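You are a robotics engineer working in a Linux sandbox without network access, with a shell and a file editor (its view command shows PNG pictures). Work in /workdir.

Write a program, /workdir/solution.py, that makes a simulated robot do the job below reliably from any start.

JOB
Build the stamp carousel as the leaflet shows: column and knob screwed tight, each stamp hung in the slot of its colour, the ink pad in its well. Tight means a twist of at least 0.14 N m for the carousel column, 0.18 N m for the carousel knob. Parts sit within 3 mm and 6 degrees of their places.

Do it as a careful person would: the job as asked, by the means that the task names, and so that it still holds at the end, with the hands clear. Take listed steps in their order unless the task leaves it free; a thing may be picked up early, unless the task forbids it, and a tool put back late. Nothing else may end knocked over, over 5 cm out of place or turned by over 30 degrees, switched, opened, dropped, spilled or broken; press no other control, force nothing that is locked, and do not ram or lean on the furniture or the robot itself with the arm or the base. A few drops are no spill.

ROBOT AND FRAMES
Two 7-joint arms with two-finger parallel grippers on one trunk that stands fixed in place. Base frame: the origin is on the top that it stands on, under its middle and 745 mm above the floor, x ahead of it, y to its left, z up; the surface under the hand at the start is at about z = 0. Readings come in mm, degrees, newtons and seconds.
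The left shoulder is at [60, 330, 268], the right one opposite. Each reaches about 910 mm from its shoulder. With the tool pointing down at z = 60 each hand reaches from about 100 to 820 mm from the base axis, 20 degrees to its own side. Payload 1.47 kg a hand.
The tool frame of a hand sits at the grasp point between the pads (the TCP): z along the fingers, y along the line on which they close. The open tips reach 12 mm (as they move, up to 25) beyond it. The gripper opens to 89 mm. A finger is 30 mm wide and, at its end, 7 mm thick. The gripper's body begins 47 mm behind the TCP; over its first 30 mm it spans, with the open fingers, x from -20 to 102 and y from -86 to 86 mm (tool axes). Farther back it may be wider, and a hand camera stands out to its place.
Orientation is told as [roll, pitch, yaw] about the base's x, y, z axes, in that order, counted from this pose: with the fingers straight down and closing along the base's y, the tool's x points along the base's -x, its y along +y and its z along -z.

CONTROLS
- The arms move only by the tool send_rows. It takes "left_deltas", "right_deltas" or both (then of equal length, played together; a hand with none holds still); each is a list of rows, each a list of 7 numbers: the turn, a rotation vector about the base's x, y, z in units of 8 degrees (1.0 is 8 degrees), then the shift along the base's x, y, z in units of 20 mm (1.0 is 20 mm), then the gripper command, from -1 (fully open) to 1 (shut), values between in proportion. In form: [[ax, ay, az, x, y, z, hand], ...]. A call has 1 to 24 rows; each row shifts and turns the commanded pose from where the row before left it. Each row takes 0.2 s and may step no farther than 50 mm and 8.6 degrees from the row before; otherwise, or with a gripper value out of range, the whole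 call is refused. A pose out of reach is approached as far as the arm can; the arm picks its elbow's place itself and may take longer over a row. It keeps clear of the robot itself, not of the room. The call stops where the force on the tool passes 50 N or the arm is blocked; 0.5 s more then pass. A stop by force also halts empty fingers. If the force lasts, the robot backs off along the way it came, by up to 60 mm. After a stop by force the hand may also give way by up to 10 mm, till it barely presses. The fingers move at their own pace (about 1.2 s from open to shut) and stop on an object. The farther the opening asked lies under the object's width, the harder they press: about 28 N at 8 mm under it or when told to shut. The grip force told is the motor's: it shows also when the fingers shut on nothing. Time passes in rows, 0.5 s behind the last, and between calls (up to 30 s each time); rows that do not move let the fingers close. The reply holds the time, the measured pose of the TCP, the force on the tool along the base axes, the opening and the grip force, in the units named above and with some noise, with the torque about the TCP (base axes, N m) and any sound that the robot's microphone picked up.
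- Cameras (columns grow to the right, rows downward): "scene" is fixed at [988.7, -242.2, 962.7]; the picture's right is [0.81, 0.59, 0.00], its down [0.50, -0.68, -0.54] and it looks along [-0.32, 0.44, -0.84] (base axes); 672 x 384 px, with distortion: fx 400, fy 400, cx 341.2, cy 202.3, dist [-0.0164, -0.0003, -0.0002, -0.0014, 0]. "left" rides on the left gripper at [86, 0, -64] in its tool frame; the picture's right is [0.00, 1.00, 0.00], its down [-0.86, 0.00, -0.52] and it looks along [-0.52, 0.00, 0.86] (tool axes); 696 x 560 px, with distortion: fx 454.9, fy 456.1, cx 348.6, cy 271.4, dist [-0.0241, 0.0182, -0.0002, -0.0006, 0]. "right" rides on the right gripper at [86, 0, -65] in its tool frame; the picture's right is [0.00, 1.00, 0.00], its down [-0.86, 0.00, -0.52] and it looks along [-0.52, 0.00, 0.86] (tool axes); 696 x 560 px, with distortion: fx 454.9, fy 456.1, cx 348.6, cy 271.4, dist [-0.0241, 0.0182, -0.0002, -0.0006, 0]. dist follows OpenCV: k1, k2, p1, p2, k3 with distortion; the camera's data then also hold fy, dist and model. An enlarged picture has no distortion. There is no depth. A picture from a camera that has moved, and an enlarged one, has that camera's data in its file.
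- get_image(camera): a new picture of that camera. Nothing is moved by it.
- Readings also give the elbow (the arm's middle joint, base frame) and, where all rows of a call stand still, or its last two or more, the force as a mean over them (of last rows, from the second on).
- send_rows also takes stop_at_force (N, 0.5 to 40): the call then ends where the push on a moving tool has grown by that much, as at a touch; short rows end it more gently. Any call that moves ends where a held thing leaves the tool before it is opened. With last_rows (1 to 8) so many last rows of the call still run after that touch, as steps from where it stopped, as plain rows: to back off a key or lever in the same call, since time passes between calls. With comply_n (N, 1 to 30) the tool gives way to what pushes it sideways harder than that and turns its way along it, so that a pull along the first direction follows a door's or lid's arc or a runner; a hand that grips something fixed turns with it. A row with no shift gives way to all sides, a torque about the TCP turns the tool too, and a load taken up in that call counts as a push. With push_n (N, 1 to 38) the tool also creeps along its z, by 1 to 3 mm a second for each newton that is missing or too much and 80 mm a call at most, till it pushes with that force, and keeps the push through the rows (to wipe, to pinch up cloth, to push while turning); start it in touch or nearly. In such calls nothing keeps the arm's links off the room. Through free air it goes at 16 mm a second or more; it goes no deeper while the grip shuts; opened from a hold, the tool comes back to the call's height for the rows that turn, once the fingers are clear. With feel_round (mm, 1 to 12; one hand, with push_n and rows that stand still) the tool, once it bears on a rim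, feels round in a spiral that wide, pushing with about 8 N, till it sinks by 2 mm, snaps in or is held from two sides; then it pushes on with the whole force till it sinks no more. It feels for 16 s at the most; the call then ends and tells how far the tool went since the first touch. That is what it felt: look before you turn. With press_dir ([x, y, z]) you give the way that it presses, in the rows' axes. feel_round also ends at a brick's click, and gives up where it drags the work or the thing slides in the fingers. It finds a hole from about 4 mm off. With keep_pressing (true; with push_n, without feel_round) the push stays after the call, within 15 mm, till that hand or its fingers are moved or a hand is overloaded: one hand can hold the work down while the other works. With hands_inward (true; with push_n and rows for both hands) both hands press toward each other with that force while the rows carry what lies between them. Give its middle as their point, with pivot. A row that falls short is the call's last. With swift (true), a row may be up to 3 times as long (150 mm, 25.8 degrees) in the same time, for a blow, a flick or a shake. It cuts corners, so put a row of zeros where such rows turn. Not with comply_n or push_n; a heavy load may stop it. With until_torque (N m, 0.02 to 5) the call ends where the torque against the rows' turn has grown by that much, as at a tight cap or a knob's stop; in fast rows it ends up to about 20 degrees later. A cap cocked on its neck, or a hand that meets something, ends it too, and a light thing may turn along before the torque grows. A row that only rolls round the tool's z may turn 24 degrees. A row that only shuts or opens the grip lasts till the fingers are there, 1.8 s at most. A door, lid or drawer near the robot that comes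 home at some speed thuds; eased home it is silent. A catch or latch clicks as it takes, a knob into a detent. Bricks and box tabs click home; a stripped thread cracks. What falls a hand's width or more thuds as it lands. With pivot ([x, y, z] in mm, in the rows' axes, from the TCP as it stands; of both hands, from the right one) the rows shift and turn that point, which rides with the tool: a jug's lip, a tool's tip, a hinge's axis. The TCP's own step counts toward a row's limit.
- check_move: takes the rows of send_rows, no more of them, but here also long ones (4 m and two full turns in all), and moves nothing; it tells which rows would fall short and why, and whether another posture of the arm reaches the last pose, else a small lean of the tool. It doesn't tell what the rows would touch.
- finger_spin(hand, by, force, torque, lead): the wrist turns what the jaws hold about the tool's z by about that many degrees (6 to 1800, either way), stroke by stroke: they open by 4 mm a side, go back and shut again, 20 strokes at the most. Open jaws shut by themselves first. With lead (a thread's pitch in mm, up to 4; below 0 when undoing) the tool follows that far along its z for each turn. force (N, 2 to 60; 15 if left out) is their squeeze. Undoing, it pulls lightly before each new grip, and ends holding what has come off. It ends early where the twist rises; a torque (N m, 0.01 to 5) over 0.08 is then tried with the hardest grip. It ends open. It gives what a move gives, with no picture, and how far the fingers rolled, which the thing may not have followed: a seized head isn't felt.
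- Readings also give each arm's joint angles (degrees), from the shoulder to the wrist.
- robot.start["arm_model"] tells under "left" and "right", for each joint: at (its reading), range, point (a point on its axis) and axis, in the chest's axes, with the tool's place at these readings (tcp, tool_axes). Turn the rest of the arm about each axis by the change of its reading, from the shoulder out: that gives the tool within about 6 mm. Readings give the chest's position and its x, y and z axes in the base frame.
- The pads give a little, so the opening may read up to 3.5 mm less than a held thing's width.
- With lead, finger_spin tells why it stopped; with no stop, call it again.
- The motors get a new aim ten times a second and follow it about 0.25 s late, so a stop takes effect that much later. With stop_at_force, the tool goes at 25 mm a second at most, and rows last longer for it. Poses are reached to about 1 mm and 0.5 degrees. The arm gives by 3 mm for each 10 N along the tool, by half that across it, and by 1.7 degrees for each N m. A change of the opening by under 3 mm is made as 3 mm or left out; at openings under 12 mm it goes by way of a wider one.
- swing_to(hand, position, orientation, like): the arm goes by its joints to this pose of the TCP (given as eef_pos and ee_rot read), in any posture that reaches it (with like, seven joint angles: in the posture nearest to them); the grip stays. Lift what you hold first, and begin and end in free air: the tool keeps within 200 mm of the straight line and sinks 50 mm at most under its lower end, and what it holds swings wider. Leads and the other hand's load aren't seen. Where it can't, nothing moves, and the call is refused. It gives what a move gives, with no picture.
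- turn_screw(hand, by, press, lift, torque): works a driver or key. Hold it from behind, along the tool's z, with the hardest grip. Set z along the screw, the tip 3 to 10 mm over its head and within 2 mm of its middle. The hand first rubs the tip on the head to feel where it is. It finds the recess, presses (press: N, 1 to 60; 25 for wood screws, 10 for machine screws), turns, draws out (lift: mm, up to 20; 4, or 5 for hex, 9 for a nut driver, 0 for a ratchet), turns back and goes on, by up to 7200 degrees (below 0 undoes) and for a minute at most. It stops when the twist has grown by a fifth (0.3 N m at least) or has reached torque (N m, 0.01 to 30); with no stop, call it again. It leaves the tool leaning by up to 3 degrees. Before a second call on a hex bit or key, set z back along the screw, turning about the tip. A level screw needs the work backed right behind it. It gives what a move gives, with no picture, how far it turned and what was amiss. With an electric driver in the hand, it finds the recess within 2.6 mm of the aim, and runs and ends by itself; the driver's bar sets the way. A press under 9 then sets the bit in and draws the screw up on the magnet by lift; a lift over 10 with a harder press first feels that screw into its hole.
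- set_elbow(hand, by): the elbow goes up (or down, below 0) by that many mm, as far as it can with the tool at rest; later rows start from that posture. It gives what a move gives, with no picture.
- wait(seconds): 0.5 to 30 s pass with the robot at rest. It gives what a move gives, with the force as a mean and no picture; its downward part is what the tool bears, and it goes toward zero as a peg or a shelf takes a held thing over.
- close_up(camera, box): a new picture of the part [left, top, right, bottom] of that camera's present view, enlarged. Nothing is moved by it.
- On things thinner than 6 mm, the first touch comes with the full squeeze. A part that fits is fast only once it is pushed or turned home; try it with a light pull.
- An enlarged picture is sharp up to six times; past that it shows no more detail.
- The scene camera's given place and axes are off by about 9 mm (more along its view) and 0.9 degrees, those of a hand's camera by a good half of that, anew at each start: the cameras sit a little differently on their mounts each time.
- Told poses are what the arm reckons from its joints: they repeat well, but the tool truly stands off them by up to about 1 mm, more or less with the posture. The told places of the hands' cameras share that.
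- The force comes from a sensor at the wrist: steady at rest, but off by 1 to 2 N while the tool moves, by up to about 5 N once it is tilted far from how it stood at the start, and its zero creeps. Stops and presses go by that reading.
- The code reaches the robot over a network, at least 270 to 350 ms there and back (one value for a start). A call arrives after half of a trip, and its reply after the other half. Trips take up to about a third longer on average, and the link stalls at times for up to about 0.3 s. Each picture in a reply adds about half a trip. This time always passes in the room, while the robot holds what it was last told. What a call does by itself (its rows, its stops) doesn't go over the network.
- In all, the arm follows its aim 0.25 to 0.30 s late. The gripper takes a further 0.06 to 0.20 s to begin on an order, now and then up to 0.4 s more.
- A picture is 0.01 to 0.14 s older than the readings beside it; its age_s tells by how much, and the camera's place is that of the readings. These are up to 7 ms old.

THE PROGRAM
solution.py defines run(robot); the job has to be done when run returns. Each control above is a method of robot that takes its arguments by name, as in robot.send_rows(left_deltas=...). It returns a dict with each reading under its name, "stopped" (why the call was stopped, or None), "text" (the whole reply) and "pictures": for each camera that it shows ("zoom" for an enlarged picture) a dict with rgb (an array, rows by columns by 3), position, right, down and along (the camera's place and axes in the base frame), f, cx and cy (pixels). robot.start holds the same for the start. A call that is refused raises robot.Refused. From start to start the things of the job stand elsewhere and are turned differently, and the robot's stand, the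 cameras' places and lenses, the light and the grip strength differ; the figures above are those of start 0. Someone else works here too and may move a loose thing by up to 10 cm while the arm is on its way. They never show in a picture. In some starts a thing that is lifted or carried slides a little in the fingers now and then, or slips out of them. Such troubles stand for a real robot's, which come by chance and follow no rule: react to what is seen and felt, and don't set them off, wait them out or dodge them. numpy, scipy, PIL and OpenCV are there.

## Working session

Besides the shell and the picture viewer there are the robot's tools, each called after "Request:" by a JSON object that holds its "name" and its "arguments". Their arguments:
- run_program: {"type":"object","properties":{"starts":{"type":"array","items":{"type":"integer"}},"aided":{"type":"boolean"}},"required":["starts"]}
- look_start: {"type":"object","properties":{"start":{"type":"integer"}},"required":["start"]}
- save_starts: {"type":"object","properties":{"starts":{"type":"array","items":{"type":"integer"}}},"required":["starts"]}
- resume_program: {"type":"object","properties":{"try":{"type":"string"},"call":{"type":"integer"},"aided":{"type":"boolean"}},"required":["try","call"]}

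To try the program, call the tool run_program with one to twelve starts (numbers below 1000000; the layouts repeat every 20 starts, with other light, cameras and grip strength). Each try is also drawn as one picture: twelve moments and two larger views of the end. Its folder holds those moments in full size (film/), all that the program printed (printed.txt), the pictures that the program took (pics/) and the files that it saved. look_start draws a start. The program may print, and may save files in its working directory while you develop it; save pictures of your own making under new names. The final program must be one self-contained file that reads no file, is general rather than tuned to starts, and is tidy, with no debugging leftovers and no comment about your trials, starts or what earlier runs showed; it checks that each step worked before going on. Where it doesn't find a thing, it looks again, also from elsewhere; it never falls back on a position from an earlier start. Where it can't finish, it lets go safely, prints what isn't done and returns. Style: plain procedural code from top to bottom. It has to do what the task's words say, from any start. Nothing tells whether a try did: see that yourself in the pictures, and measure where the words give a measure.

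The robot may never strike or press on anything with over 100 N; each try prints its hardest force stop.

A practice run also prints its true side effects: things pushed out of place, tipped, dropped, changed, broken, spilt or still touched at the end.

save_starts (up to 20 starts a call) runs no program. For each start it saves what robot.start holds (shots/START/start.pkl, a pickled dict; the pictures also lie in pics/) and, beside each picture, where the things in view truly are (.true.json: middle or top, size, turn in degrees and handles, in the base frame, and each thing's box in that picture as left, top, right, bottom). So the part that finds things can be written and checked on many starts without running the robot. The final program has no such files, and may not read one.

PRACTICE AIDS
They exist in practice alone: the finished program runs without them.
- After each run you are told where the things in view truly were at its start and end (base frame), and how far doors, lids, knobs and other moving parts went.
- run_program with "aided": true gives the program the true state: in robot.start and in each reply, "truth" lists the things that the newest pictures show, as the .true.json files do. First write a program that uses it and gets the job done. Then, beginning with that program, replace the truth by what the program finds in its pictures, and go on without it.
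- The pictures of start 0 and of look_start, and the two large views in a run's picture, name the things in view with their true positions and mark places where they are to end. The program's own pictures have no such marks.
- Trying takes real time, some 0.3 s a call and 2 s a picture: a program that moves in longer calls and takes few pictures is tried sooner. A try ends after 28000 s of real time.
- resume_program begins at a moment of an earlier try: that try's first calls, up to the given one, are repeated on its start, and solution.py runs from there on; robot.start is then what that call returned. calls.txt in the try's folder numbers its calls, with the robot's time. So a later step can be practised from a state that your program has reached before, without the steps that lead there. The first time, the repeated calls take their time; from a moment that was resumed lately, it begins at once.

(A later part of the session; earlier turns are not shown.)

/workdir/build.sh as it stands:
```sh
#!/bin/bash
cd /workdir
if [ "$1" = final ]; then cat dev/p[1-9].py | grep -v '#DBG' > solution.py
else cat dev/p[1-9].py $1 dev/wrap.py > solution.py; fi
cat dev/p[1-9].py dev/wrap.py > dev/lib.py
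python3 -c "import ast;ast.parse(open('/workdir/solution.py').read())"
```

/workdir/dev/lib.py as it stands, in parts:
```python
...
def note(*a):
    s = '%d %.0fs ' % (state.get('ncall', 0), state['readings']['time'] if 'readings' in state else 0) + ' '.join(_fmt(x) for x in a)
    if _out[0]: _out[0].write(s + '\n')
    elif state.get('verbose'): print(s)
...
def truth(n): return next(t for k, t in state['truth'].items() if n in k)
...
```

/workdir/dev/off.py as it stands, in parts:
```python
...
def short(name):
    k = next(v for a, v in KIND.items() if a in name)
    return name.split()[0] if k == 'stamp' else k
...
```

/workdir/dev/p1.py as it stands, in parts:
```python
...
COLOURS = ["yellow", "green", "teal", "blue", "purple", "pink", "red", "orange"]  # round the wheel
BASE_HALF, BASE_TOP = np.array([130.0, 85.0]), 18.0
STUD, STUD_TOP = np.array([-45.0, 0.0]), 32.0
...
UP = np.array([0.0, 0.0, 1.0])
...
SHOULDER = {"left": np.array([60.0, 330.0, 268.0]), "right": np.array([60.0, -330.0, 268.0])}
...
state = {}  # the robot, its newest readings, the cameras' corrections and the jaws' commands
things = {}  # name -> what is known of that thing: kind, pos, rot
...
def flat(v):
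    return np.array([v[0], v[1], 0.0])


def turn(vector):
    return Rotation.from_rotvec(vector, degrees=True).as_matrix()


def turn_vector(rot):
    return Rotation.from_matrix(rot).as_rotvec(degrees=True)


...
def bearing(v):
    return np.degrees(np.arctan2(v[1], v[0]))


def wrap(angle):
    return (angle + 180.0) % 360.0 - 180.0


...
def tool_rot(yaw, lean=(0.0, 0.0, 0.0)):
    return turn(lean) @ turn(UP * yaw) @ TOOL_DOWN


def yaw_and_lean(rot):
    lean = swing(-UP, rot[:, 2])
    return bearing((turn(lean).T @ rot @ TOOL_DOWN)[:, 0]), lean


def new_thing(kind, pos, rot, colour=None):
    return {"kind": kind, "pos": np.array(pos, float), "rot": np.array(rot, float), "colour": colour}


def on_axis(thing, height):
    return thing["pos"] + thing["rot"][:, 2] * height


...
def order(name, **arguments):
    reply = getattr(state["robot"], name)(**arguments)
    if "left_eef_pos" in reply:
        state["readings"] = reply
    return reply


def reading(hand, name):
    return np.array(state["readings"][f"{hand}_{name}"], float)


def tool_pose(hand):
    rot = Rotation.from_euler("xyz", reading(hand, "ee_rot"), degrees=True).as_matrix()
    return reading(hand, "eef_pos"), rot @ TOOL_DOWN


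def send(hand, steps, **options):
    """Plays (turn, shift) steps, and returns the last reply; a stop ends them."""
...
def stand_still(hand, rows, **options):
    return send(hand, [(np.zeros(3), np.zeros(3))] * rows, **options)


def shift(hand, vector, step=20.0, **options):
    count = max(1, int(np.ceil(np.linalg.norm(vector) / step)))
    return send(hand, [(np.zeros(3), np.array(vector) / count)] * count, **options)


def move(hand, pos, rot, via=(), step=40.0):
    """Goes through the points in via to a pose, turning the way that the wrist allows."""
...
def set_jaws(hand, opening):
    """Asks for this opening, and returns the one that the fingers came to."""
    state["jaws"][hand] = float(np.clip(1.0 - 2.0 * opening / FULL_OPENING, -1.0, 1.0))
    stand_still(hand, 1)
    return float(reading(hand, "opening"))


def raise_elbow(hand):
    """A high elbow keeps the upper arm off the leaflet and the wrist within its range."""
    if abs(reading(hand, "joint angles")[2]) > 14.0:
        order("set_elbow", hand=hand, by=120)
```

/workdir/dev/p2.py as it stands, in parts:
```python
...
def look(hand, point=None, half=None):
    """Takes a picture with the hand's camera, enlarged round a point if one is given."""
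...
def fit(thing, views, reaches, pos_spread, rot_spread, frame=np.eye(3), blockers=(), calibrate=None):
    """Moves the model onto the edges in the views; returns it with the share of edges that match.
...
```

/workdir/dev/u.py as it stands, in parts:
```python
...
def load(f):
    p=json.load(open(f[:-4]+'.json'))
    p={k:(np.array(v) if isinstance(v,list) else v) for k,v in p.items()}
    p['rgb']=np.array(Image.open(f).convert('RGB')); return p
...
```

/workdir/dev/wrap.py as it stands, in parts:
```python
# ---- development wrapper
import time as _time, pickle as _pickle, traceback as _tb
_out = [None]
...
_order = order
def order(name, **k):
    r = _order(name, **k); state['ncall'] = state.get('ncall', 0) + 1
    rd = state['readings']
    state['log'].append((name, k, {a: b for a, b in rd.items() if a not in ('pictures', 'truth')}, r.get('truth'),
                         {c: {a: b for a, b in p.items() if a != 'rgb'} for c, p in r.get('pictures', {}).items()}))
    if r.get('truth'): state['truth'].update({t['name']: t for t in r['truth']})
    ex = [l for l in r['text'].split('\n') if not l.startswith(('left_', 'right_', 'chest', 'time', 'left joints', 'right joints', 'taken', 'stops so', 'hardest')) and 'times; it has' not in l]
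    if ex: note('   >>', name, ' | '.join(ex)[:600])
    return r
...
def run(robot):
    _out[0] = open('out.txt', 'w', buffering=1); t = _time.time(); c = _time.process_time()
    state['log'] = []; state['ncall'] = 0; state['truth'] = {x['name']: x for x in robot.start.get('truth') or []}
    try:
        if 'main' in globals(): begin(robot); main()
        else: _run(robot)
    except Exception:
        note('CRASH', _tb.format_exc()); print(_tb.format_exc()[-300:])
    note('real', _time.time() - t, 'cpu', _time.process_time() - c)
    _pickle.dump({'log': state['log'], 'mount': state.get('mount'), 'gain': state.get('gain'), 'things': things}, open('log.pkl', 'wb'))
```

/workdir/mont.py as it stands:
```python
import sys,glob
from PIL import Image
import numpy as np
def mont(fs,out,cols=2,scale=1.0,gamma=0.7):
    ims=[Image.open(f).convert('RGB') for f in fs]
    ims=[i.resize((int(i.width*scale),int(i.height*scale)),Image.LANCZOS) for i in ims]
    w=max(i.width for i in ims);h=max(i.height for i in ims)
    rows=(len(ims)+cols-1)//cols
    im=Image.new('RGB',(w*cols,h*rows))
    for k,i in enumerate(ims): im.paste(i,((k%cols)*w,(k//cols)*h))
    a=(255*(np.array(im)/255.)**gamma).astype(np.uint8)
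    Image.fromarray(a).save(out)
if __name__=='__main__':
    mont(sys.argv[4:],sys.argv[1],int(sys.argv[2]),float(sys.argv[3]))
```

View /workdir/v/a.png

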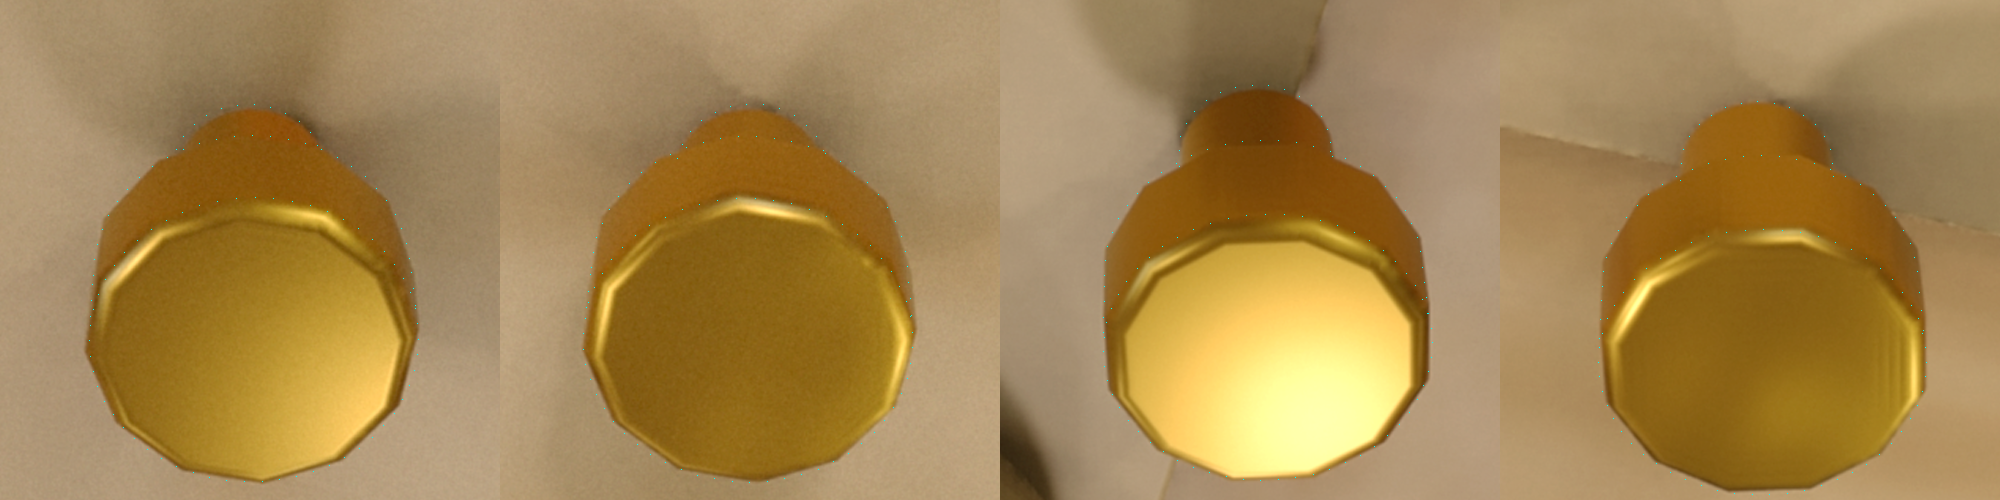

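```bash
cd /workdir && sed -i 's/"knob": .*/"knob": [(0, 20, 3, 6.6), (20, 31.2, 0, 13.7)],/' dev/p1.py && ./build.sh dev/e5.py && cat > dev/t8.py <<'EOF'
from off import *
ALL={}
for s in range(20):
    T={}
    for f in glob.glob('/workdir/shots/%d/pics/*.true.json'%s):
        for t in json.load(open(f))['things']: T[short(t['name'])]=t
    ALL[s]=T
    o=''
    for n in ['base','column','ring','wheel','sleeve','dish','knob','pad']+COLOURS:
        if n not in T: o+=' %s:?'%n[:2]; continue
        t=T[n]; d=np.linalg.norm(flat(np.array(t['centre'])-SHOULDER['left']))
        o+=' %s%d%s'%(n[:2],d,'/%d'%t['tilt'] if t['tilt']>1 else '')
    print(s,o)
pickle.dump(ALL,open('/workdir/dev/layouts.pkl','wb'))
EOF
cd dev; python3 t8.py
```

```text
0  ba497 co486 ri614 wh597 sl698 di711 kn833 pa435 ye509 gr730 te732/94 bl479 pu622 pi535 re567 or679
1  ba499 co486 ri614 wh610 sl546 di706 kn810 pa487 ye504 gr626 te430 bl640/94 pu600 pi725/94 re699 or558
2  ba496 co486 ri614 wh597 sl763 di779/12 kn693 pa547 ye716/94 gr459 te413 bl545 pu672/94 pi743 re555 or702
3  ba542 co482 ri597 wh673/6 sl535 di772 kn732 pa436 ye643 gr728 te576/94 bl488 pu502 pi596 re628 or690/94
4  ba544 co486 ri614 wh634 sl504 di714 kn846/180 pa411 ye691 gr451 te570 bl701/94 pu605 pi480 re612 or386
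5  ba455 co486 ri614 wh672/6 sl682 di806/10 kn764 pa476 ye724/94 gr528 te659 bl434 pu484 pi565 re716 or627/94
6  ba502 co486 ri614 wh597 sl657 di755 kn659 pa538 ye605 gr729 te524 bl429 pu660 pi587 re705/94 or741
7  ba482 co486 ri614 wh655 sl734 di791/10 kn700 pa414 ye422 gr544 te620 bl456 pu672 pi637 re744 or677
8  ba566 co486 ri614 wh654 sl680 di704 kn742 pa724/7 ye400 gr611 te411 bl507 pu695/94 pi626/94 re540 or626
9  ba508 co486 ri614 wh652 sl611 di838/9 kn699 pa578/7 ye467 gr611 te741 bl708 pu434 pi368 re524 or518
10  ba534 co479 ri602 wh641 sl658 di806/10 kn715 pa571/9 ye369/47 gr322/94 te724/94 bl747 pu652 pi482 re579 or465
11  ba550 co486 ri614 wh659 sl546 di738 kn731 pa715/10 ye619 gr514 te369 bl439 pu591 pi559 re544 or730/94
12  ba495 co486 ri614 wh722/5 sl586 di680 kn796 pa391 ye562/94 gr555 te487 bl687 pu625 pi675 re609 or452
13  ba518 co486 ri614 wh676/6 sl659 di738 kn850/180 pa394 ye589 gr593 te641 bl511 pu423/47 pi753/94 re616 or524
14  ba495 co486 ri614 wh597 sl772 di739 kn717 pa412 ye525 gr540 te592 bl680 pu657 pi648 re598 or717/94
15  ba566 co486 ri614 wh642 sl540 di730 kn768 pa428 ye561 gr621 te500 bl571 pu691 pi478 re711 or736
16  ba519 co486 ri614 wh597 sl521 di770/10 kn730 pa561/7 ye653 gr690/94 te710 bl411 pu693 pi759/94 re557 or715/94
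17  ba535 co486 ri614 wh597 sl755 di799/14 kn738 pa409 ye546 gr725/94 te613 bl673 pu626 pi572 re735 or633
18  ba505 co486 ri614 wh652 sl579 di710 kn723 pa443 ye701/94 gr524 te621 bl422 pu709 pi619 re568 or536
19  ba506 co486 ri614 wh656 sl546 di742 kn732 pa399 ye433 gr510 te623 bl570 pu633 pi668 re710 or739
```

```bash
cd /workdir
cat > dev/x0.py <<'EOF'
L,Rr='left','right'
def viewpose(point,yaw,height,side=0.0,slant=0.4):
    R=tool_rot(yaw); return np.array(point)+R@[-86+(height+64)*slant,side,-height],R
def tthing(n,kind):
    t=truth(n); R=turn(UP*t['yaw'])
    return new_thing(kind,np.array(t['centre'])-UP*t['size'][2]/2,R)
def tshow(*names):
    for n in names:
        t=truth(n); note('TRUTH',n,t['centre'],'yaw',t['yaw'],'tilt',t['tilt'],t['foot_top_z'])
def fz(h=L): return (reading(h,'wrist_force'),reading(h,'moment'),tool_pose(h)[0],float(reading(h,'opening')))
def yaw_for(h,p,off=-180): return bearing(np.array(p)-SHOULDER[h])+off
def calib():
    for h in (L,Rr):
        p,R=tool_pose(h); move(h,[p[0],p[1],max(p[2],320)],R)
    move(Rr,np.array([430,-420,300.]),tool_rot(-200))
    b=tthing('carousel base','base'); V=[]
    for k in range(4):
        move(L,*viewpose(b['pos']+UP*18,yaw_for(L,b['pos'],-40-93*k),(270,190)[k%2],(60,60,-60,-60)[k]))
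        if k==0: raise_elbow(L)
        V.append(look(L))
    things['base'],m=fit(b,V,(20,12,8,4,2,1),(20,20,0.01),(0.01,0.01,5),calibrate=L); note('base',things['base'],m,state['mount'][L])
def stud(): b=things['base']; return b['pos']+b['rot']@[*STUD,BASE_TOP]
def in_hand(h,th):
    p,R=tool_pose(h); return dict(th,pos=R.T@(th['pos']-p),rot=R.T@th['rot'])
def in_room(h,held):
    p,R=tool_pose(h); return dict(held,pos=p+R@held['pos'],rot=R@held['rot'])
def pick(h,n,kind,grip_h,width,yaw,half,see=True,dz=50):
    th=tthing(n,kind); R=tool_rot(yaw); g=on_axis(th,grip_h)
    p0=tool_pose(h)[0]; state['jaws'][h]=max(-1,1-2*(width+24)/89)
    move(h,g+UP*dz,R,via=[[p0[0],p0[1],max(p0[2],210)],[g[0],g[1],210]]); stand_still(h,2)
    if see:
        th,m=fit(th,[look(h,on_axis(th,grip_h-20),half)],(3,2,1,.5),(3,3,.7),(.3,.3,3)); note('seen',th,m); g=on_axis(th,grip_h)
    move(h,g,R,step=12); note('open',set_jaws(h,0),fz(h)); held=in_hand(h,th)
    shift(h,UP*30,10); stand_still(h,2)
    if see:
        th=in_room(h,held); f,m=fit(th,[look(h,on_axis(th,grip_h-25),half)],(2,1,.5),(2,1,.7),(1,2,3),frame=tool_pose(h)[1]); h2=in_hand(h,f)
        note('held',held,'->',h2,m); held=h2
    return held
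def over(h,held,point,yaw,top=210):
    R=tool_rot(yaw); p0=tool_pose(h)[0]; g=point-R@held['pos']
    move(h,g,R,via=[[p0[0],p0[1],max(top,p0[2])],[g[0],g[1],max(top,g[2])]],step=30); stand_still(h,2)
EOF
cat > dev/e6.py <<'EOF'
def main():
    calib()
    c=truth('column')['centre']
    held=pick(L,'column','column',88,12,yaw_for(L,c,-180),55,dz=65)
    s=stud(); over(L,held,s+UP*22,yaw_for(L,s,-180),150)
    look(L,s+UP*20,25); look(L); note('at',in_room(L,held),s,fz())
    shift(L,-UP*5,5)
    r=stand_still(L,6,push_n=8); note('push',in_room(L,held),fz()); look(L,s+UP*20,25); tshow('column')
    r=stand_still(L,6,push_n=10,feel_round=3); note('feel',in_room(L,held),fz()); look(L,s+UP*20,25); tshow('column')
    r=order('finger_spin',hand=L,by=-360,lead=1.25,force=20,torque=0.22); note('spin',fz()); look(L,s+UP*20,25); tshow('column','carousel base')
EOF
cat dev/x0.py dev/e6.py > dev/_e.py && ./build.sh dev/_e.py
```

```text
(no output)
```

Request:
{"name": "run_program", "arguments": {"starts": [19], "aided": true}}

```text
start 19: the program ran to its end; ended at 88 s after 32 calls; force stops 0; side effects: none; picture: runs/009_start19/film.png
truly, at the start (base frame, mm): stamp carousel base middle [559.0, 245.0, 16.0], turned -142.0 degrees; bearing ring middle [590.0, 20.0, 21.0], turned 0.0 degrees; red office stamp middle [709.0, 620.0, 30.0], turned 74.0 degrees; orange office stamp middle [715.0, 674.0, 30.0], turned -2.0 degrees; yellow office stamp middle [426.0, 562.0, 38.0], turned 68.0 degrees; green office stamp middle [456.0, 652.0, 38.0], turned 167.0 degrees; teal office stamp middle [556.0, 708.0, 30.0], turned -138.0 degrees; blue office stamp middle [575.0, 576.0, 38.0], turned 133.0 degrees; purple office stamp middle [662.0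, 528.0, 38.0], turned 142.0 degrees; pink office stamp middle [714.0, 470.0, 30.0], turned 48.0 degrees; slotted wheel middle [481.0, -174.0, 22.0], turned 80.0 degrees; spacer sleeve middle [510.0, 20.0, 16.0], turned 0.0 degrees; clip dish middle [657.0, -111.0, 15.0], turned -5.0 degrees; blue ink pad tin middle [433.0, 474.0, 18.0], turned -149.0 degrees; carousel column middle [435.0, 20.0, 67.0], turned 0.0 degrees; carousel knob middle [688.0, -47.0, 24.0], turned -178.0 degrees
truly, at the end (base frame, mm): stamp carousel base middle [559.0, 245.0, 16.0], turned -142.0 degrees; bearing ring middle [590.0, 20.0, 21.0], turned 0.0 degrees; red office stamp middle [709.0, 620.0, 30.0], turned 74.0 degrees; orange office stamp middle [715.0, 674.0, 30.0], turned -2.0 degrees; green office stamp middle [456.0, 652.0, 38.0], turned 167.0 degrees; teal office stamp middle [556.0, 708.0, 30.0], turned -138.0 degrees; blue office stamp middle [575.0, 576.0, 38.0], turned 133.0 degrees; purple office stamp middle [662.0, 528.0, 38.0], turned 142.0 degrees; pink office stamp middle [714.0, 470.0, 30.0], turned 48.0 degrees; slotted wheel middle [481.0, -174.0, 22.0], turned 80.0 degrees; spacer sleeve middle [510.0, 20.0, 16.0], turned 0.0 degrees; clip dish middle [657.0, -111.0, 15.0], turned -5.0 degrees; blue ink pad tin middle [433.0, 474.0, 18.0], turned -149.0 degrees; carousel column middle [595.0, 272.0, 83.0], turned 42.0 degrees; carousel knob middle [688.0, -47.0, 24.0], turned -178.0 degrees; stamp board middle [533.0, 546.0, 4.0], turned 92.0 degrees
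```

```bash
cd /workdir && grep -v ' move ' runs/009_start19/out.txt | cut -c1-420; python3 mont.py v/a.png 4 0.6 $(ls runs/009_start19/pics/*.png | tail -7)
```

```text
6 13s    >> set_elbow left hand out of reach, approached as far as the arm can: row 1
13 26s base <base  [559.2 245.6 -0.0] ax[ 0. -0.  1.] yaw-142.3> 1.00 [-8.8 5.6 2.0 -0.3 -0.7 -0.1]
16 32s seen <column  [434.5 20.5 7.8] ax[ 0.002 -0.001  1.   ] yaw0.0> 0.76
18 36s open 12.00 [[-0.3 1.0 0.0] [-0.1 -0.1 0.0] [434.6 20.6 95.1] 12.00]
21 39s held <column  [-0.2 -0.2 87.3] ax[ 0.004  0.003 -1.   ] yaw-39.2> -> <column  [0.4 -0.2 87.1] ax[ 0.     0.007 -1.   ] yaw-39.2> 0.80
25 44s at <column  [595.8 273.1 40.1] ax[-0.002 -0.008  1.   ] yaw33.0> [594.8 273.1 18.0] [[-0.1 0.8 -1.9] [-0.1 -0.0 0.0] [595.2 272.8 127.2] 12.00]
27 48s push <column  [598.6 273.3 31.7] ax[-0.009 -0.009  1.   ] yaw33.0> [[-0.6 1.1 6.7] [-0.0 -0.0 0.0] [597.4 272.9 118.8] 11.60]
28 48s TRUTH column [598.00 273.00 91.00] yaw 35.00 tilt 2 [31.00 151.00]
29 54s    >> send_rows the left tool went since the first touch: [-2.7, -0.4, -9.3] | stopped in row 6 (left hand): it sank and bears again, or is held from two sides; the commanded pose is now the measured one
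29 54s feel <column  [595.6 273.0 22.4] ax[-0.004 -0.01   1.   ] yaw33.1> [[1.0 0.8 -2.6] [-0.1 -0.0 0.0] [594.8 272.5 109.5] 11.60]
30 54s TRUTH column [595.00 272.00 83.00] yaw 39.00 tilt 0 [23.00 142.00]
31 87s    >> finger_spin fingers rolled: -360.0 | strokes: 4
31 87s spin [[-0.5 0.9 -0.5] [-0.1 -0.1 0.0] [595.6 273.0 109.8] 19.20]
32 87s TRUTH column [595.00 272.00 83.00] yaw 42.00 tilt 0 [23.00 142.00]
32 87s TRUTH carousel base [559.00 245.00 16.00] yaw -142.00 tilt 0 [0.00 32.00]
32 87s real 139.61 cpu 0.52
```

View /workdir/v/a.png

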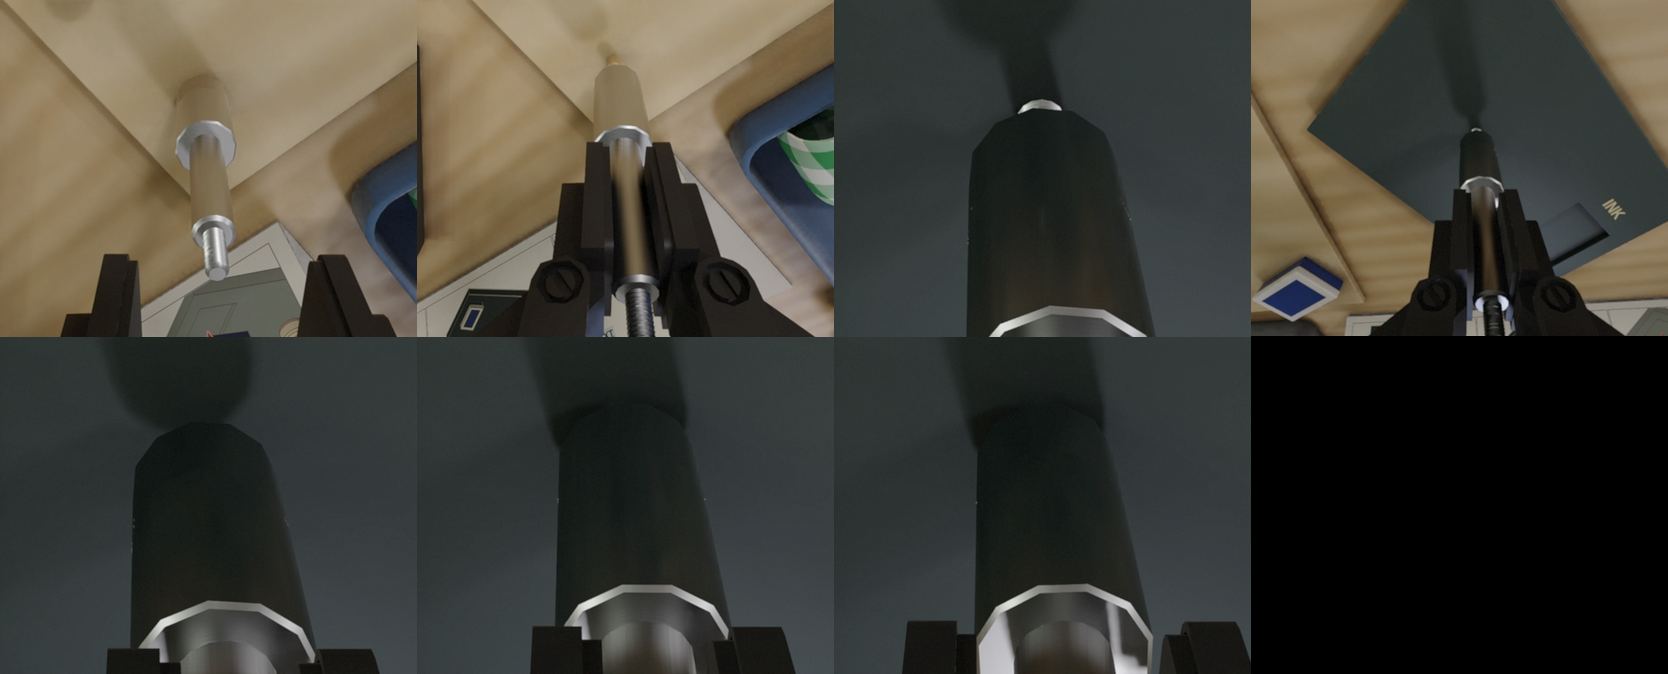

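```bash
cd /workdir && python3 - <<'EOF'
s=open('dev/wrap.py').read()
s=s.replace("import time as _time, pickle as _pickle, traceback as _tb","import time as _time, pickle as _pickle, traceback as _tb, base64 as _b64")
s=s.replace("""def order(name, **k):
    r = _order(name, **k);""","""_SKIP = ('robot', 'readings', 'log', 'snaps', 'truth')
def restore():
    a, b = _pickle.loads(_b64.b64decode(SNAP)); state.update(a); things.clear(); things.update(b)
def order(name, **k):
    state['snaps'].setdefault(state['ncall'], _pickle.dumps(({a: b for a, b in state.items() if a not in _SKIP}, things)))
    r = _order(name, **k);""")
s=s.replace("state['log'] = []; state['ncall'] = 0;","state['log'] = []; state['ncall'] = 0; state['snaps'] = {};")
s=s.replace("""    _pickle.dump({'log': state['log'],""","""    state['snaps'].setdefault(state['ncall'], _pickle.dumps(({a: b for a, b in state.items() if a not in _SKIP}, things)))
    _pickle.dump({'snaps': state['snaps'], 'log': state['log'],""")
open('dev/wrap.py','w').write(s)
EOF
cat > snap.py <<'EOF'
import sys,pickle,base64
L=pickle.load(open('/workdir/runs/%s/log.pkl'%sys.argv[1],'rb')); n=int(sys.argv[2])
if 'snaps' in L: b=L['snaps'][n]
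else:
    import numpy as np
    b=pickle.dumps((dict(mount=L['mount'],gain=L['gain'],ncall=n,jaws={'left':1.0,'right':-1.0},lens=(np.array([[454.9,0,348.6],[0,456.1,271.4],[0,0,1]]),(696,560))),L['things']))
print('SNAP=%r'%base64.b64encode(b).decode())
EOF
cat > dev/e7.py <<'EOF'
def main():
    restore(); look(L); s=stud()
    for k in range(3):
        r=order('finger_spin',hand=L,by=1080,lead=1.25,force=20,torque=0.22); note('spin',fz()); look(L,s+UP*20,25); tshow('column','carousel base')
        if 'twist' in r['text'] or 'tight' in r['text'] or 'torque' in r['text']: break
EOF
(cat dev/x0.py dev/e7.py; python3 snap.py 009_start19 30) > dev/_e.py && ./build.sh dev/_e.py
```

```text
(no output)
```

Request:
{"name": "resume_program", "arguments": {"try": "009_start19", "call": 30, "aided": true}}

```text
start 19: the program ran to its end; ended at 174 s after 5 calls; force stops 0; side effects: none; picture: runs/010_start19/film.png
truly, at the start (base frame, mm): stamp carousel base middle [559.0, 245.0, 16.0], turned -142.0 degrees; bearing ring middle [590.0, 20.0, 21.0], turned 0.0 degrees; red office stamp middle [709.0, 620.0, 30.0], turned 74.0 degrees; orange office stamp middle [715.0, 674.0, 30.0], turned -2.0 degrees; yellow office stamp middle [426.0, 562.0, 38.0], turned 68.0 degrees; green office stamp middle [456.0, 652.0, 38.0], turned 167.0 degrees; teal office stamp middle [556.0, 708.0, 30.0], turned -138.0 degrees; blue office stamp middle [575.0, 576.0, 38.0], turned 133.0 degrees; purple office stamp middle [662.0, 528.0, 38.0], turned 142.0 degrees; pink office stamp middle [714.0, 470.0, 30.0], turned 48.0 degrees; slotted wheel middle [481.0, -174.0, 22.0], turned 80.0 degrees; spacer sleeve middle [510.0, 20.0, 16.0], turned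 0.0 degrees; clip dish middle [657.0, -111.0, 15.0], turned -5.0 degrees; blue ink pad tin middle [433.0, 474.0, 18.0], turned -149.0 degrees; carousel column middle [435.0, 20.0, 67.0], turned 0.0 degrees; carousel knob middle [688.0, -47.0, 24.0], turned -178.0 degrees
truly, at the end (base frame, mm): stamp carousel base middle [559.0, 245.0, 16.0], turned -142.0 degrees; bearing ring middle [590.0, 20.0, 21.0], turned 0.0 degrees; red office stamp middle [709.0, 620.0, 30.0], turned 74.0 degrees; orange office stamp middle [715.0, 674.0, 30.0], turned -2.0 degrees; green office stamp middle [456.0, 652.0, 38.0], turned 167.0 degrees; teal office stamp middle [556.0, 708.0, 30.0], turned -138.0 degrees; blue office stamp middle [575.0, 576.0, 38.0], turned 133.0 degrees; purple office stamp middle [662.0, 528.0, 38.0], turned 142.0 degrees; pink office stamp middle [714.0, 470.0, 30.0], turned 48.0 degrees; slotted wheel middle [481.0, -174.0, 22.0], turned 80.0 degrees; spacer sleeve middle [510.0, 20.0, 16.0], turned 0.0 degrees; clip dish middle [657.0, -111.0, 15.0], turned -5.0 degrees; blue ink pad tin middle [433.0, 474.0, 18.0], turned -149.0 degrees; carousel column middle [595.0, 272.0, 78.0], turned 48.0 degrees; carousel knob middle [688.0, -47.0, 24.0], turned -178.0 degrees; stamp board middle [533.0, 546.0, 4.0], turned 92.0 degrees
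```

```bash
cd /workdir && grep -v ' move ' runs/010_start19/out.txt | cut -c1-520; cat runs/010_start19/calls.txt | tail
```

```text
32 118s    >> finger_spin fingers rolled: 1080.0 | strokes: 7
32 118s spin [[-0.3 0.5 -0.5] [-0.1 -0.0 0.0] [595.3 272.7 105.9] 19.20]
33 118s TRUTH column [595.00 272.00 79.00] yaw 40.00 tilt 0 [19.00 138.00]
33 118s TRUTH carousel base [559.00 245.00 16.00] yaw -142.00 tilt 0 [0.00 32.00]
34 173s    >> finger_spin fingers rolled: 448.0 | strokes: 6 | stopped: the twist at the wrist rose to the torque asked for
34 173s spin [[-0.7 0.8 -0.5] [-0.1 -0.1 0.0] [596.2 272.3 104.8] 19.20]
35 173s TRUTH column [595.00 272.00 78.00] yaw 48.00 tilt 0 [18.00 137.00]
35 173s TRUTH carousel base [559.00 245.00 16.00] yaw -142.00 tilt 0 [0.00 32.00]
35 173s real 174.60 cpu 0.17
26 45.9 s send_rows
27 48.0 s send_rows
28 48.4 s close_up
29 54.2 s send_rows
30 54.6 s close_up
31 55.1 s get_image
32 117.7 s finger_spin
33 118.0 s close_up
34 173.1 s finger_spin
35 173.4 s close_up
```

```bash
cd /workdir && cat > dev/e7.py <<'EOF'
def main():
    restore(); s=stud()
    note('open',set_jaws(L,0))
    for tq in (0.15,0.25,0.35,0.5,0.7):
        stand_still(L,4); m0=fz()
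        r=send(L,[(-UP*1.0,np.zeros(3))]*24,until_torque=tq); r=order('wait',seconds=1); note('twist',tq,m0[1]*100,'->',fz()[1]*100,yaw_and_lean(tool_pose(L)[1])[0]); look(L); tshow('column','carousel base')
        set_jaws(L,22); set_jaws(L,0)
EOF
(cat dev/x0.py dev/e7.py; python3 snap.py 010_start19 35) > dev/_e.py && ./build.sh dev/_e.py
```

```text
(no output)
```

Request:
{"name": "resume_program", "arguments": {"try": "010_start19", "call": 35, "aided": true}}

```text
start 19: the program ran to its end; ended at 242 s after 31 calls; force stops 0; side effects: stamp column is still touched; picture: runs/011_start19/film.png
truly, at the start (base frame, mm): stamp carousel base middle [559.0, 245.0, 16.0], turned -142.0 degrees; bearing ring middle [590.0, 20.0, 21.0], turned 0.0 degrees; red office stamp middle [709.0, 620.0, 30.0], turned 74.0 degrees; orange office stamp middle [715.0, 674.0, 30.0], turned -2.0 degrees; yellow office stamp middle [426.0, 562.0, 38.0], turned 68.0 degrees; green office stamp middle [456.0, 652.0, 38.0], turned 167.0 degrees; teal office stamp middle [556.0, 708.0, 30.0], turned -138.0 degrees; blue office stamp middle [575.0, 576.0, 38.0], turned 133.0 degrees; purple office stamp middle [662.0, 528.0, 38.0], turned 142.0 degrees; pink office stamp middle [714.0, 470.0, 30.0], turned 48.0 degrees; slotted wheel middle [481.0, -174.0, 22.0], turned 80.0 degrees; spacer sleeve middle [510.0, 20.0, 16.0], turned 0.0 degrees; clip dish middle [657.0, -111.0, 15.0], turned -5.0 degrees; blue ink pad tin middle [433.0, 474.0, 18.0], turned -149.0 degrees; carousel column middle [435.0, 20.0, 67.0], turned 0.0 degrees; carousel knob middle [688.0, -47.0, 24.0], turned -178.0 degrees
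truly, at the end (base frame, mm): stamp carousel base middle [559.0, 245.0, 16.0], turned -142.0 degrees; bearing ring middle [590.0, 20.0, 21.0], turned 0.0 degrees; red office stamp middle [709.0, 620.0, 30.0], turned 74.0 degrees; orange office stamp middle [715.0, 674.0, 30.0], turned -2.0 degrees; green office stamp middle [456.0, 652.0, 38.0], turned 167.0 degrees; teal office stamp middle [556.0, 708.0, 30.0], turned -138.0 degrees; blue office stamp middle [575.0, 576.0, 38.0], turned 133.0 degrees; purple office stamp middle [662.0, 528.0, 38.0], turned 142.0 degrees; pink office stamp middle [714.0, 470.0, 30.0], turned 48.0 degrees; slotted wheel middle [481.0, -174.0, 22.0], turned 80.0 degrees; spacer sleeve middle [510.0, 20.0, 16.0], turned 0.0 degrees; clip dish middle [657.0, -111.0, 15.0], turned -5.0 degrees; blue ink pad tin middle [433.0, 474.0, 18.0], turned -149.0 degrees; carousel column middle [595.0, 272.0, 78.0], turned 48.0 degrees; carousel knob middle [688.0, -47.0, 24.0], turned -178.0 degrees; stamp board middle [533.0, 546.0, 4.0], turned 92.0 degrees
```

```bash
cd /workdir && grep -v ' move ' runs/011_start19/out.txt | cut -c1-520
```

```text
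36 175s open 12.00
39 187s twist 0.15 [-10.0 -7.0 1.0] -> [-7.0 0.0 11.0] 146.90
40 187s TRUTH column [595.00 272.00 78.00] yaw 48.00 tilt 0 [18.00 137.00]
40 187s TRUTH carousel base [559.00 245.00 16.00] yaw -142.00 tilt 0 [0.00 32.00]
45 200s twist 0.25 [-11.0 -6.0 2.0] -> [-12.0 2.0 8.0] 122.70
46 200s TRUTH column [595.00 272.00 78.00] yaw 48.00 tilt 0 [18.00 137.00]
46 200s TRUTH carousel base [559.00 245.00 16.00] yaw -142.00 tilt 0 [0.00 32.00]
51 213s twist 0.35 [-10.0 -2.0 0.0] -> [-8.0 -2.0 3.0] 98.80
52 213s TRUTH column [595.00 272.00 78.00] yaw 48.00 tilt 0 [18.00 137.00]
52 213s TRUTH carousel base [559.00 245.00 16.00] yaw -142.00 tilt 0 [0.00 32.00]
57 225s twist 0.50 [-10.0 7.0 -1.0] -> [-8.0 -6.0 6.0] 74.50
58 225s TRUTH column [595.00 272.00 78.00] yaw 48.00 tilt 0 [18.00 137.00]
58 225s TRUTH carousel base [559.00 245.00 16.00] yaw -142.00 tilt 0 [0.00 32.00]
63 238s twist 0.70 [-6.0 -3.0 0.0] -> [-3.0 10.0 10.0] 50.80
64 238s TRUTH column [595.00 272.00 78.00] yaw 48.00 tilt 0 [18.00 137.00]
64 238s TRUTH carousel base [559.00 245.00 16.00] yaw -142.00 tilt 0 [0.00 32.00]
66 242s real 111.69 cpu 0.20
```

```bash
cd /workdir && cat > dev/e7.py <<'EOF'
def main():
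    restore(); s=stud()
    note('open',set_jaws(L,0),reading(L,'grip_force'))
    for tq,st in ((0.2,4),(0.3,8),(0.3,4)):
        stand_still(L,4); m0=fz()
        r=send(L,[(-UP*st,np.zeros(3))]*8,until_torque=tq); note('twist',tq,m0[1]*100,'->',fz()[1]*100,yaw_and_lean(tool_pose(L)[1])[0],reading(L,'grip_force'))
        set_jaws(L,22); send(L,[(UP*st,np.zeros(3))]*8); set_jaws(L,0)
    for tq in (0.3,0.45,0.7):
        r=order('finger_spin',hand=L,by=90,lead=1.25,force=40,torque=tq); note('spin',tq,fz()); look(L); tshow('column','carousel base')
    note(r['text'])
EOF
(cat dev/x0.py dev/e7.py; python3 snap.py 010_start19 35) > dev/_e.py && ./build.sh dev/_e.py
```

```text
(no output)
```

Request:
{"name": "resume_program", "arguments": {"try": "010_start19", "call": 35, "aided": true}}

```text
start 19: the program ran to its end; ended at 246 s after 22 calls; force stops 0; side effects: none; picture: runs/012_start19/film.png
truly, at the start (base frame, mm): stamp carousel base middle [559.0, 245.0, 16.0], turned -142.0 degrees; bearing ring middle [590.0, 20.0, 21.0], turned 0.0 degrees; red office stamp middle [709.0, 620.0, 30.0], turned 74.0 degrees; orange office stamp middle [715.0, 674.0, 30.0], turned -2.0 degrees; yellow office stamp middle [426.0, 562.0, 38.0], turned 68.0 degrees; green office stamp middle [456.0, 652.0, 38.0], turned 167.0 degrees; teal office stamp middle [556.0, 708.0, 30.0], turned -138.0 degrees; blue office stamp middle [575.0, 576.0, 38.0], turned 133.0 degrees; purple office stamp middle [662.0, 528.0, 38.0], turned 142.0 degrees; pink office stamp middle [714.0, 470.0, 30.0], turned 48.0 degrees; slotted wheel middle [481.0, -174.0, 22.0], turned 80.0 degrees; spacer sleeve middle [510.0, 20.0, 16.0], turned 0.0 degrees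; clip dish middle [657.0, -111.0, 15.0], turned -5.0 degrees; blue ink pad tin middle [433.0, 474.0, 18.0], turned -149.0 degrees; carousel column middle [435.0, 20.0, 67.0], turned 0.0 degrees; carousel knob middle [688.0, -47.0, 24.0], turned -178.0 degrees
truly, at the end (base frame, mm): stamp carousel base middle [559.0, 245.0, 16.0], turned -142.0 degrees; bearing ring middle [590.0, 20.0, 21.0], turned 0.0 degrees; red office stamp middle [709.0, 620.0, 30.0], turned 74.0 degrees; orange office stamp middle [715.0, 674.0, 30.0], turned -2.0 degrees; green office stamp middle [456.0, 652.0, 38.0], turned 167.0 degrees; teal office stamp middle [556.0, 708.0, 30.0], turned -138.0 degrees; blue office stamp middle [575.0, 576.0, 38.0], turned 133.0 degrees; purple office stamp middle [662.0, 528.0, 38.0], turned 142.0 degrees; pink office stamp middle [714.0, 470.0, 30.0], turned 48.0 degrees; slotted wheel middle [481.0, -174.0, 22.0], turned 80.0 degrees; spacer sleeve middle [510.0, 20.0, 16.0], turned 0.0 degrees; clip dish middle [657.0, -111.0, 15.0], turned -5.0 degrees; carousel column middle [595.0, 272.0, 78.0], turned 48.0 degrees; carousel knob middle [688.0, -47.0, 24.0], turned -178.0 degrees; stamp board middle [533.0, 546.0, 4.0], turned 92.0 degrees; stamp carousel leaflet middle [262.0, 241.0, 133.0], turned 90.0 degrees
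```

```bash
cd /workdir && grep -v ' move ' runs/012_start19/out.txt | cut -c1-520
```

```text
36 175s open 12.00 [26.9]
38 180s twist 0.20 [-10.0 -7.0 1.0] -> [-9.0 -5.0 10.0] 138.80 [27.3]
43 190s twist 0.30 [-5.0 -5.0 2.0] -> [-11.0 1.0 10.0] 106.40 [26.1]
48 200s twist 0.30 [-13.0 -6.0 1.0] -> [-5.0 -6.0 9.0] 138.60 [27.0]
52 214s    >> finger_spin fingers rolled: 90.0 | strokes: 2
52 214s spin 0.30 [[-0.4 0.7 -0.4] [-0.1 -0.1 0.0] [594.0 273.5 104.7] 19.20]
53 214s TRUTH column [595.00 272.00 78.00] yaw 48.00 tilt 0 [18.00 137.00]
53 214s TRUTH carousel base [559.00 245.00 16.00] yaw -142.00 tilt 0 [0.00 32.00]
54 223s    >> finger_spin fingers rolled: 90.0 | strokes: 2
54 223s spin 0.45 [[-0.3 0.4 -0.1] [-0.1 -0.0 0.0] [594.6 272.2 105.0] 19.20]
55 223s TRUTH column [595.00 272.00 78.00] yaw 48.00 tilt 0 [18.00 137.00]
55 223s TRUTH carousel base [559.00 245.00 16.00] yaw -142.00 tilt 0 [0.00 32.00]
56 245s    >> finger_spin fingers rolled: 90.0 | strokes: 2
56 245s spin 0.70 [[-0.5 0.5 -0.3] [-0.1 -0.1 0.0] [594.7 272.2 105.4] 19.20]
57 245s TRUTH column [595.00 272.00 78.00] yaw 48.00 tilt 0 [18.00 137.00]
57 245s TRUTH carousel base [559.00 245.00 16.00] yaw -142.00 tilt 0 [0.00 32.00]
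57 245s time: 245.3
left_eef_pos: [594.7, 272.2, 105.4]
left_ee_rot: [0.3, -2.0, 20.9]
left_wrist_force: [-0.5, 0.5, -0.3]
left_mean force: [-0.52, 0.53, -0.01]
left_moment: [-0.08, -0.08, 0.01]
left_opening: 19.2
left_grip_force: 0.1
left_joint angles: [-20.9, 23.0, 29.8, 112.0, -17.0, 47.4, -140.9]
left_elbow: [216.1, 360.8, 519.8]
right_eef_pos: [428.9, -420.9, 299.6]
right_ee_rot: [0.0, 0.1, 160.0]
right_wrist_force: [0.0, 0.0, 0.1]
right_mean force: [-0.02, 0.21, 0.17]
right_moment: [0.0, 0.02, 0.0]
right_opening: 88.8
right_grip_force: 0.1
right_joint angles: [-11.7, -19.3, -1.9, 124.6, -0.6, 74.7, 6.7]
right_elbow: [13.1, -322.1, 562.1]
chest position: [0.1, -0.3, 268.2]
chest axes: [[1.0, 0.0, 0.0], [0.0, 1.0, 0.0], [0.0, 0.0, 1.0]]
fingers rolled: 90.0
strokes: 2
57 245s real 98.33 cpu 0.11
```

```bash
cd /workdir
cat > dev/e7.py <<'EOF'
def main():
    restore(); s=stud()
    for tq in (0.15,0.22):
        r=order('finger_spin',hand=L,by=60,lead=1.25,force=40,torque=tq); note('spin',tq,fz())
    set_jaws(L,50); shift(L,UP*90)
    yaw=yaw_for(L,s,-90); R=tool_rot(yaw); R=turn(R[:,1]*30)@R
    if R[2,0]>0: R=turn(R[:,1]*-60)@R
    g=s+UP*36-R[:,2]*14
    move(L,g-R[:,2]*100,R); look(L); move(L,g,R,step=10); look(L); note('open',set_jaws(L,0),fz())
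    for tq in (0.2,0.3,0.4,0.55,0.8):
        stand_still(L,4); m0=fz(); R0=tool_pose(L)[1]
        r=send(L,[(-UP*0.7,np.zeros(3))]*20,until_torque=tq,pivot=(R0[:,2]*14).tolist()); m1=fz(); r=order('wait',seconds=1)
        note('twist',tq,m0[1]*100,'->',m1[1]*100,fz()[1]*100,fz()[0],turn_vector(tool_pose(L)[1]@R0.T),fz()[3]); look(L); tshow('column','carousel base')
        set_jaws(L,32); move(L,g,R); set_jaws(L,0)
EOF
(cat dev/x0.py dev/e7.py; python3 snap.py 010_start19 35) > dev/_e.py && ./build.sh dev/_e.py
```

```text
(no output)
```

Request:
{"name": "resume_program", "arguments": {"try": "010_start19", "call": 35, "aided": true}}

```text
start 19: the program ran to its end; ended at 281 s after 45 calls; force stops 0; side effects: stamp column is still touched; picture: runs/013_start19/film.png
truly, at the start (base frame, mm): stamp carousel base middle [559.0, 245.0, 16.0], turned -142.0 degrees; bearing ring middle [590.0, 20.0, 21.0], turned 0.0 degrees; red office stamp middle [709.0, 620.0, 30.0], turned 74.0 degrees; orange office stamp middle [715.0, 674.0, 30.0], turned -2.0 degrees; yellow office stamp middle [426.0, 562.0, 38.0], turned 68.0 degrees; green office stamp middle [456.0, 652.0, 38.0], turned 167.0 degrees; teal office stamp middle [556.0, 708.0, 30.0], turned -138.0 degrees; blue office stamp middle [575.0, 576.0, 38.0], turned 133.0 degrees; purple office stamp middle [662.0, 528.0, 38.0], turned 142.0 degrees; pink office stamp middle [714.0, 470.0, 30.0], turned 48.0 degrees; slotted wheel middle [481.0, -174.0, 22.0], turned 80.0 degrees; spacer sleeve middle [510.0, 20.0, 16.0], turned 0.0 degrees; clip dish middle [657.0, -111.0, 15.0], turned -5.0 degrees; blue ink pad tin middle [433.0, 474.0, 18.0], turned -149.0 degrees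; carousel column middle [435.0, 20.0, 67.0], turned 0.0 degrees; carousel knob middle [688.0, -47.0, 24.0], turned -178.0 degrees
truly, at the end (base frame, mm): stamp carousel base middle [559.0, 245.0, 16.0], turned -142.0 degrees; bearing ring middle [590.0, 20.0, 21.0], turned 0.0 degrees; red office stamp middle [709.0, 620.0, 30.0], turned 74.0 degrees; orange office stamp middle [715.0, 674.0, 30.0], turned -2.0 degrees; teal office stamp middle [556.0, 708.0, 30.0], turned -138.0 degrees; blue office stamp middle [575.0, 576.0, 38.0], turned 133.0 degrees; purple office stamp middle [662.0, 528.0, 38.0], turned 142.0 degrees; pink office stamp middle [714.0, 470.0, 30.0], turned 48.0 degrees; slotted wheel middle [481.0, -174.0, 22.0], turned 80.0 degrees; spacer sleeve middle [510.0, 20.0, 16.0], turned 0.0 degrees; clip dish middle [657.0, -111.0, 15.0], turned -5.0 degrees; blue ink pad tin middle [433.0, 474.0, 18.0], turned -149.0 degrees; carousel column middle [595.0, 272.0, 78.0], turned 39.0 degrees; carousel knob middle [688.0, -47.0, 24.0], turned -178.0 degrees; stamp board middle [533.0, 546.0, 4.0], turned 92.0 degrees; stamp carousel leaflet middle [262.0, 241.0, 133.0], turned 90.0 degrees
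```

```bash
cd /workdir && cat runs/013_start19/out.txt | cut -c1-320;  python3 mont.py v/a.png 4 0.6 $(ls runs/013_start19/pics/*.png | tail -7)
```

```text
36 188s    >> finger_spin fingers rolled: 21.0 | strokes: 2 | stopped: the twist at the wrist rose to the torque asked for
36 188s spin 0.15 [[-0.2 0.4 -0.1] [-0.1 -0.0 0.0] [595.7 272.1 104.6] 19.20]
37 196s    >> finger_spin fingers rolled: 60.0 | strokes: 1
37 196s spin 0.22 [[-0.3 0.5 -0.2] [-0.1 -0.0 0.0] [595.5 273.4 104.4] 19.20]
41 206s move left [600.8 329.8 152.7] err [-0.4 1.7 0.8] j [-12.5 23.9 1.6 100.1 30.2 68.4 58.7] est [24.13 68.70 58.20]
43 210s move left [595.5 280.1 66.1] err [0.3 -0.6 -0.4] j [-8.6 30.3 4.2 106.0 34.0 55.5 56.5] est [29.92 55.91 54.94]
45 212s open 21.60 [[-1.0 0.7 0.1] [-0.1 -0.1 0.1] [595.7 279.7 66.1] 21.60]
47 215s    >> send_rows stopped in row 3 (left hand): the torque grew by the amount asked; the commanded pose is now the measured one
48 217s twist 0.20 [-6.0 -6.0 5.0] -> [-10.0 -5.0 6.0] [-13.0 -7.0 8.0] [-0.8 0.6 -0.2] [-0.0 -0.1 -1.2] 21.60
49 217s TRUTH column [595.00 272.00 78.00] yaw 47.00 tilt 0 [18.00 137.00]
49 217s TRUTH carousel base [559.00 245.00 16.00] yaw -142.00 tilt 0 [0.00 32.00]
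51 220s move left [595.5 280.1 66.1] err [-0.2 0.3 0.4] j [-8.6 29.8 4.2 106.7 34.0 54.8 56.2] est [29.92 55.91 54.94]
54 230s    >> send_rows stopped in row 20 (left hand): the torque grew by the amount asked; the commanded pose is now the measured one
55 232s twist 0.30 [-3.0 -8.0 5.0] -> [-4.0 -10.0 -10.0] [-6.0 -6.0 -15.0] [0.0 0.1 0.0] [-0.0 0.3 -12.2] 21.60
56 232s TRUTH column [595.00 272.00 78.00] yaw 39.00 tilt 0 [18.00 137.00]
56 232s TRUTH carousel base [559.00 245.00 16.00] yaw -142.00 tilt 0 [0.00 32.00]
58 236s move left [595.5 280.1 66.1] err [-0.5 0.5 0.1] j [-8.5 29.9 4.0 106.6 34.1 55.1 56.3] est [29.92 55.91 54.94]
62 248s twist 0.40 [-5.0 -14.0 9.0] -> [-9.0 -5.0 35.0] [-6.0 -5.0 31.0] [2.3 1.9 -0.2] [-0.1 0.0 -13.4] 21.60
63 248s TRUTH column [595.00 272.00 78.00] yaw 39.00 tilt 0 [18.00 137.00]
63 248s TRUTH carousel base [559.00 245.00 16.00] yaw -142.00 tilt 0 [0.00 32.00]
65 252s move left [595.5 280.1 66.1] err [-0.0 -0.5 0.4] j [-8.4 29.8 4.0 106.7 34.4 54.8 56.3] est [29.92 55.91 54.94]
69 263s twist 0.55 [-6.0 -9.0 6.0] -> [-12.0 -8.0 39.0] [-12.0 -3.0 34.0] [-0.8 0.7 0.4] [-0.2 0.2 -13.4] 21.60
70 263s TRUTH column [595.00 272.00 78.00] yaw 39.00 tilt 0 [18.00 137.00]
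70 263s TRUTH carousel base [559.00 245.00 16.00] yaw -142.00 tilt 0 [0.00 32.00]
72 266s move left [595.5 280.1 66.1] err [-0.1 0.4 0.6] j [-8.1 29.8 3.7 106.6 34.1 54.9 56.7] est [29.92 55.91 54.94]
76 276s twist 0.80 [-7.0 -7.0 6.0] -> [-10.0 -7.0 40.0] [-9.0 -7.0 39.0] [2.2 1.5 0.0] [-0.1 -0.1 -13.7] 21.60
77 276s TRUTH column [595.00 272.00 78.00] yaw 39.00 tilt 0 [18.00 137.00]
77 276s TRUTH carousel base [559.00 245.00 16.00] yaw -142.00 tilt 0 [0.00 32.00]
79 279s move left [595.5 280.1 66.1] err [0.1 0.8 0.2] j [-8.2 29.8 3.7 106.7 34.4 54.8 56.4] est [29.92 55.91 54.94]
80 281s real 154.53 cpu 0.28
```

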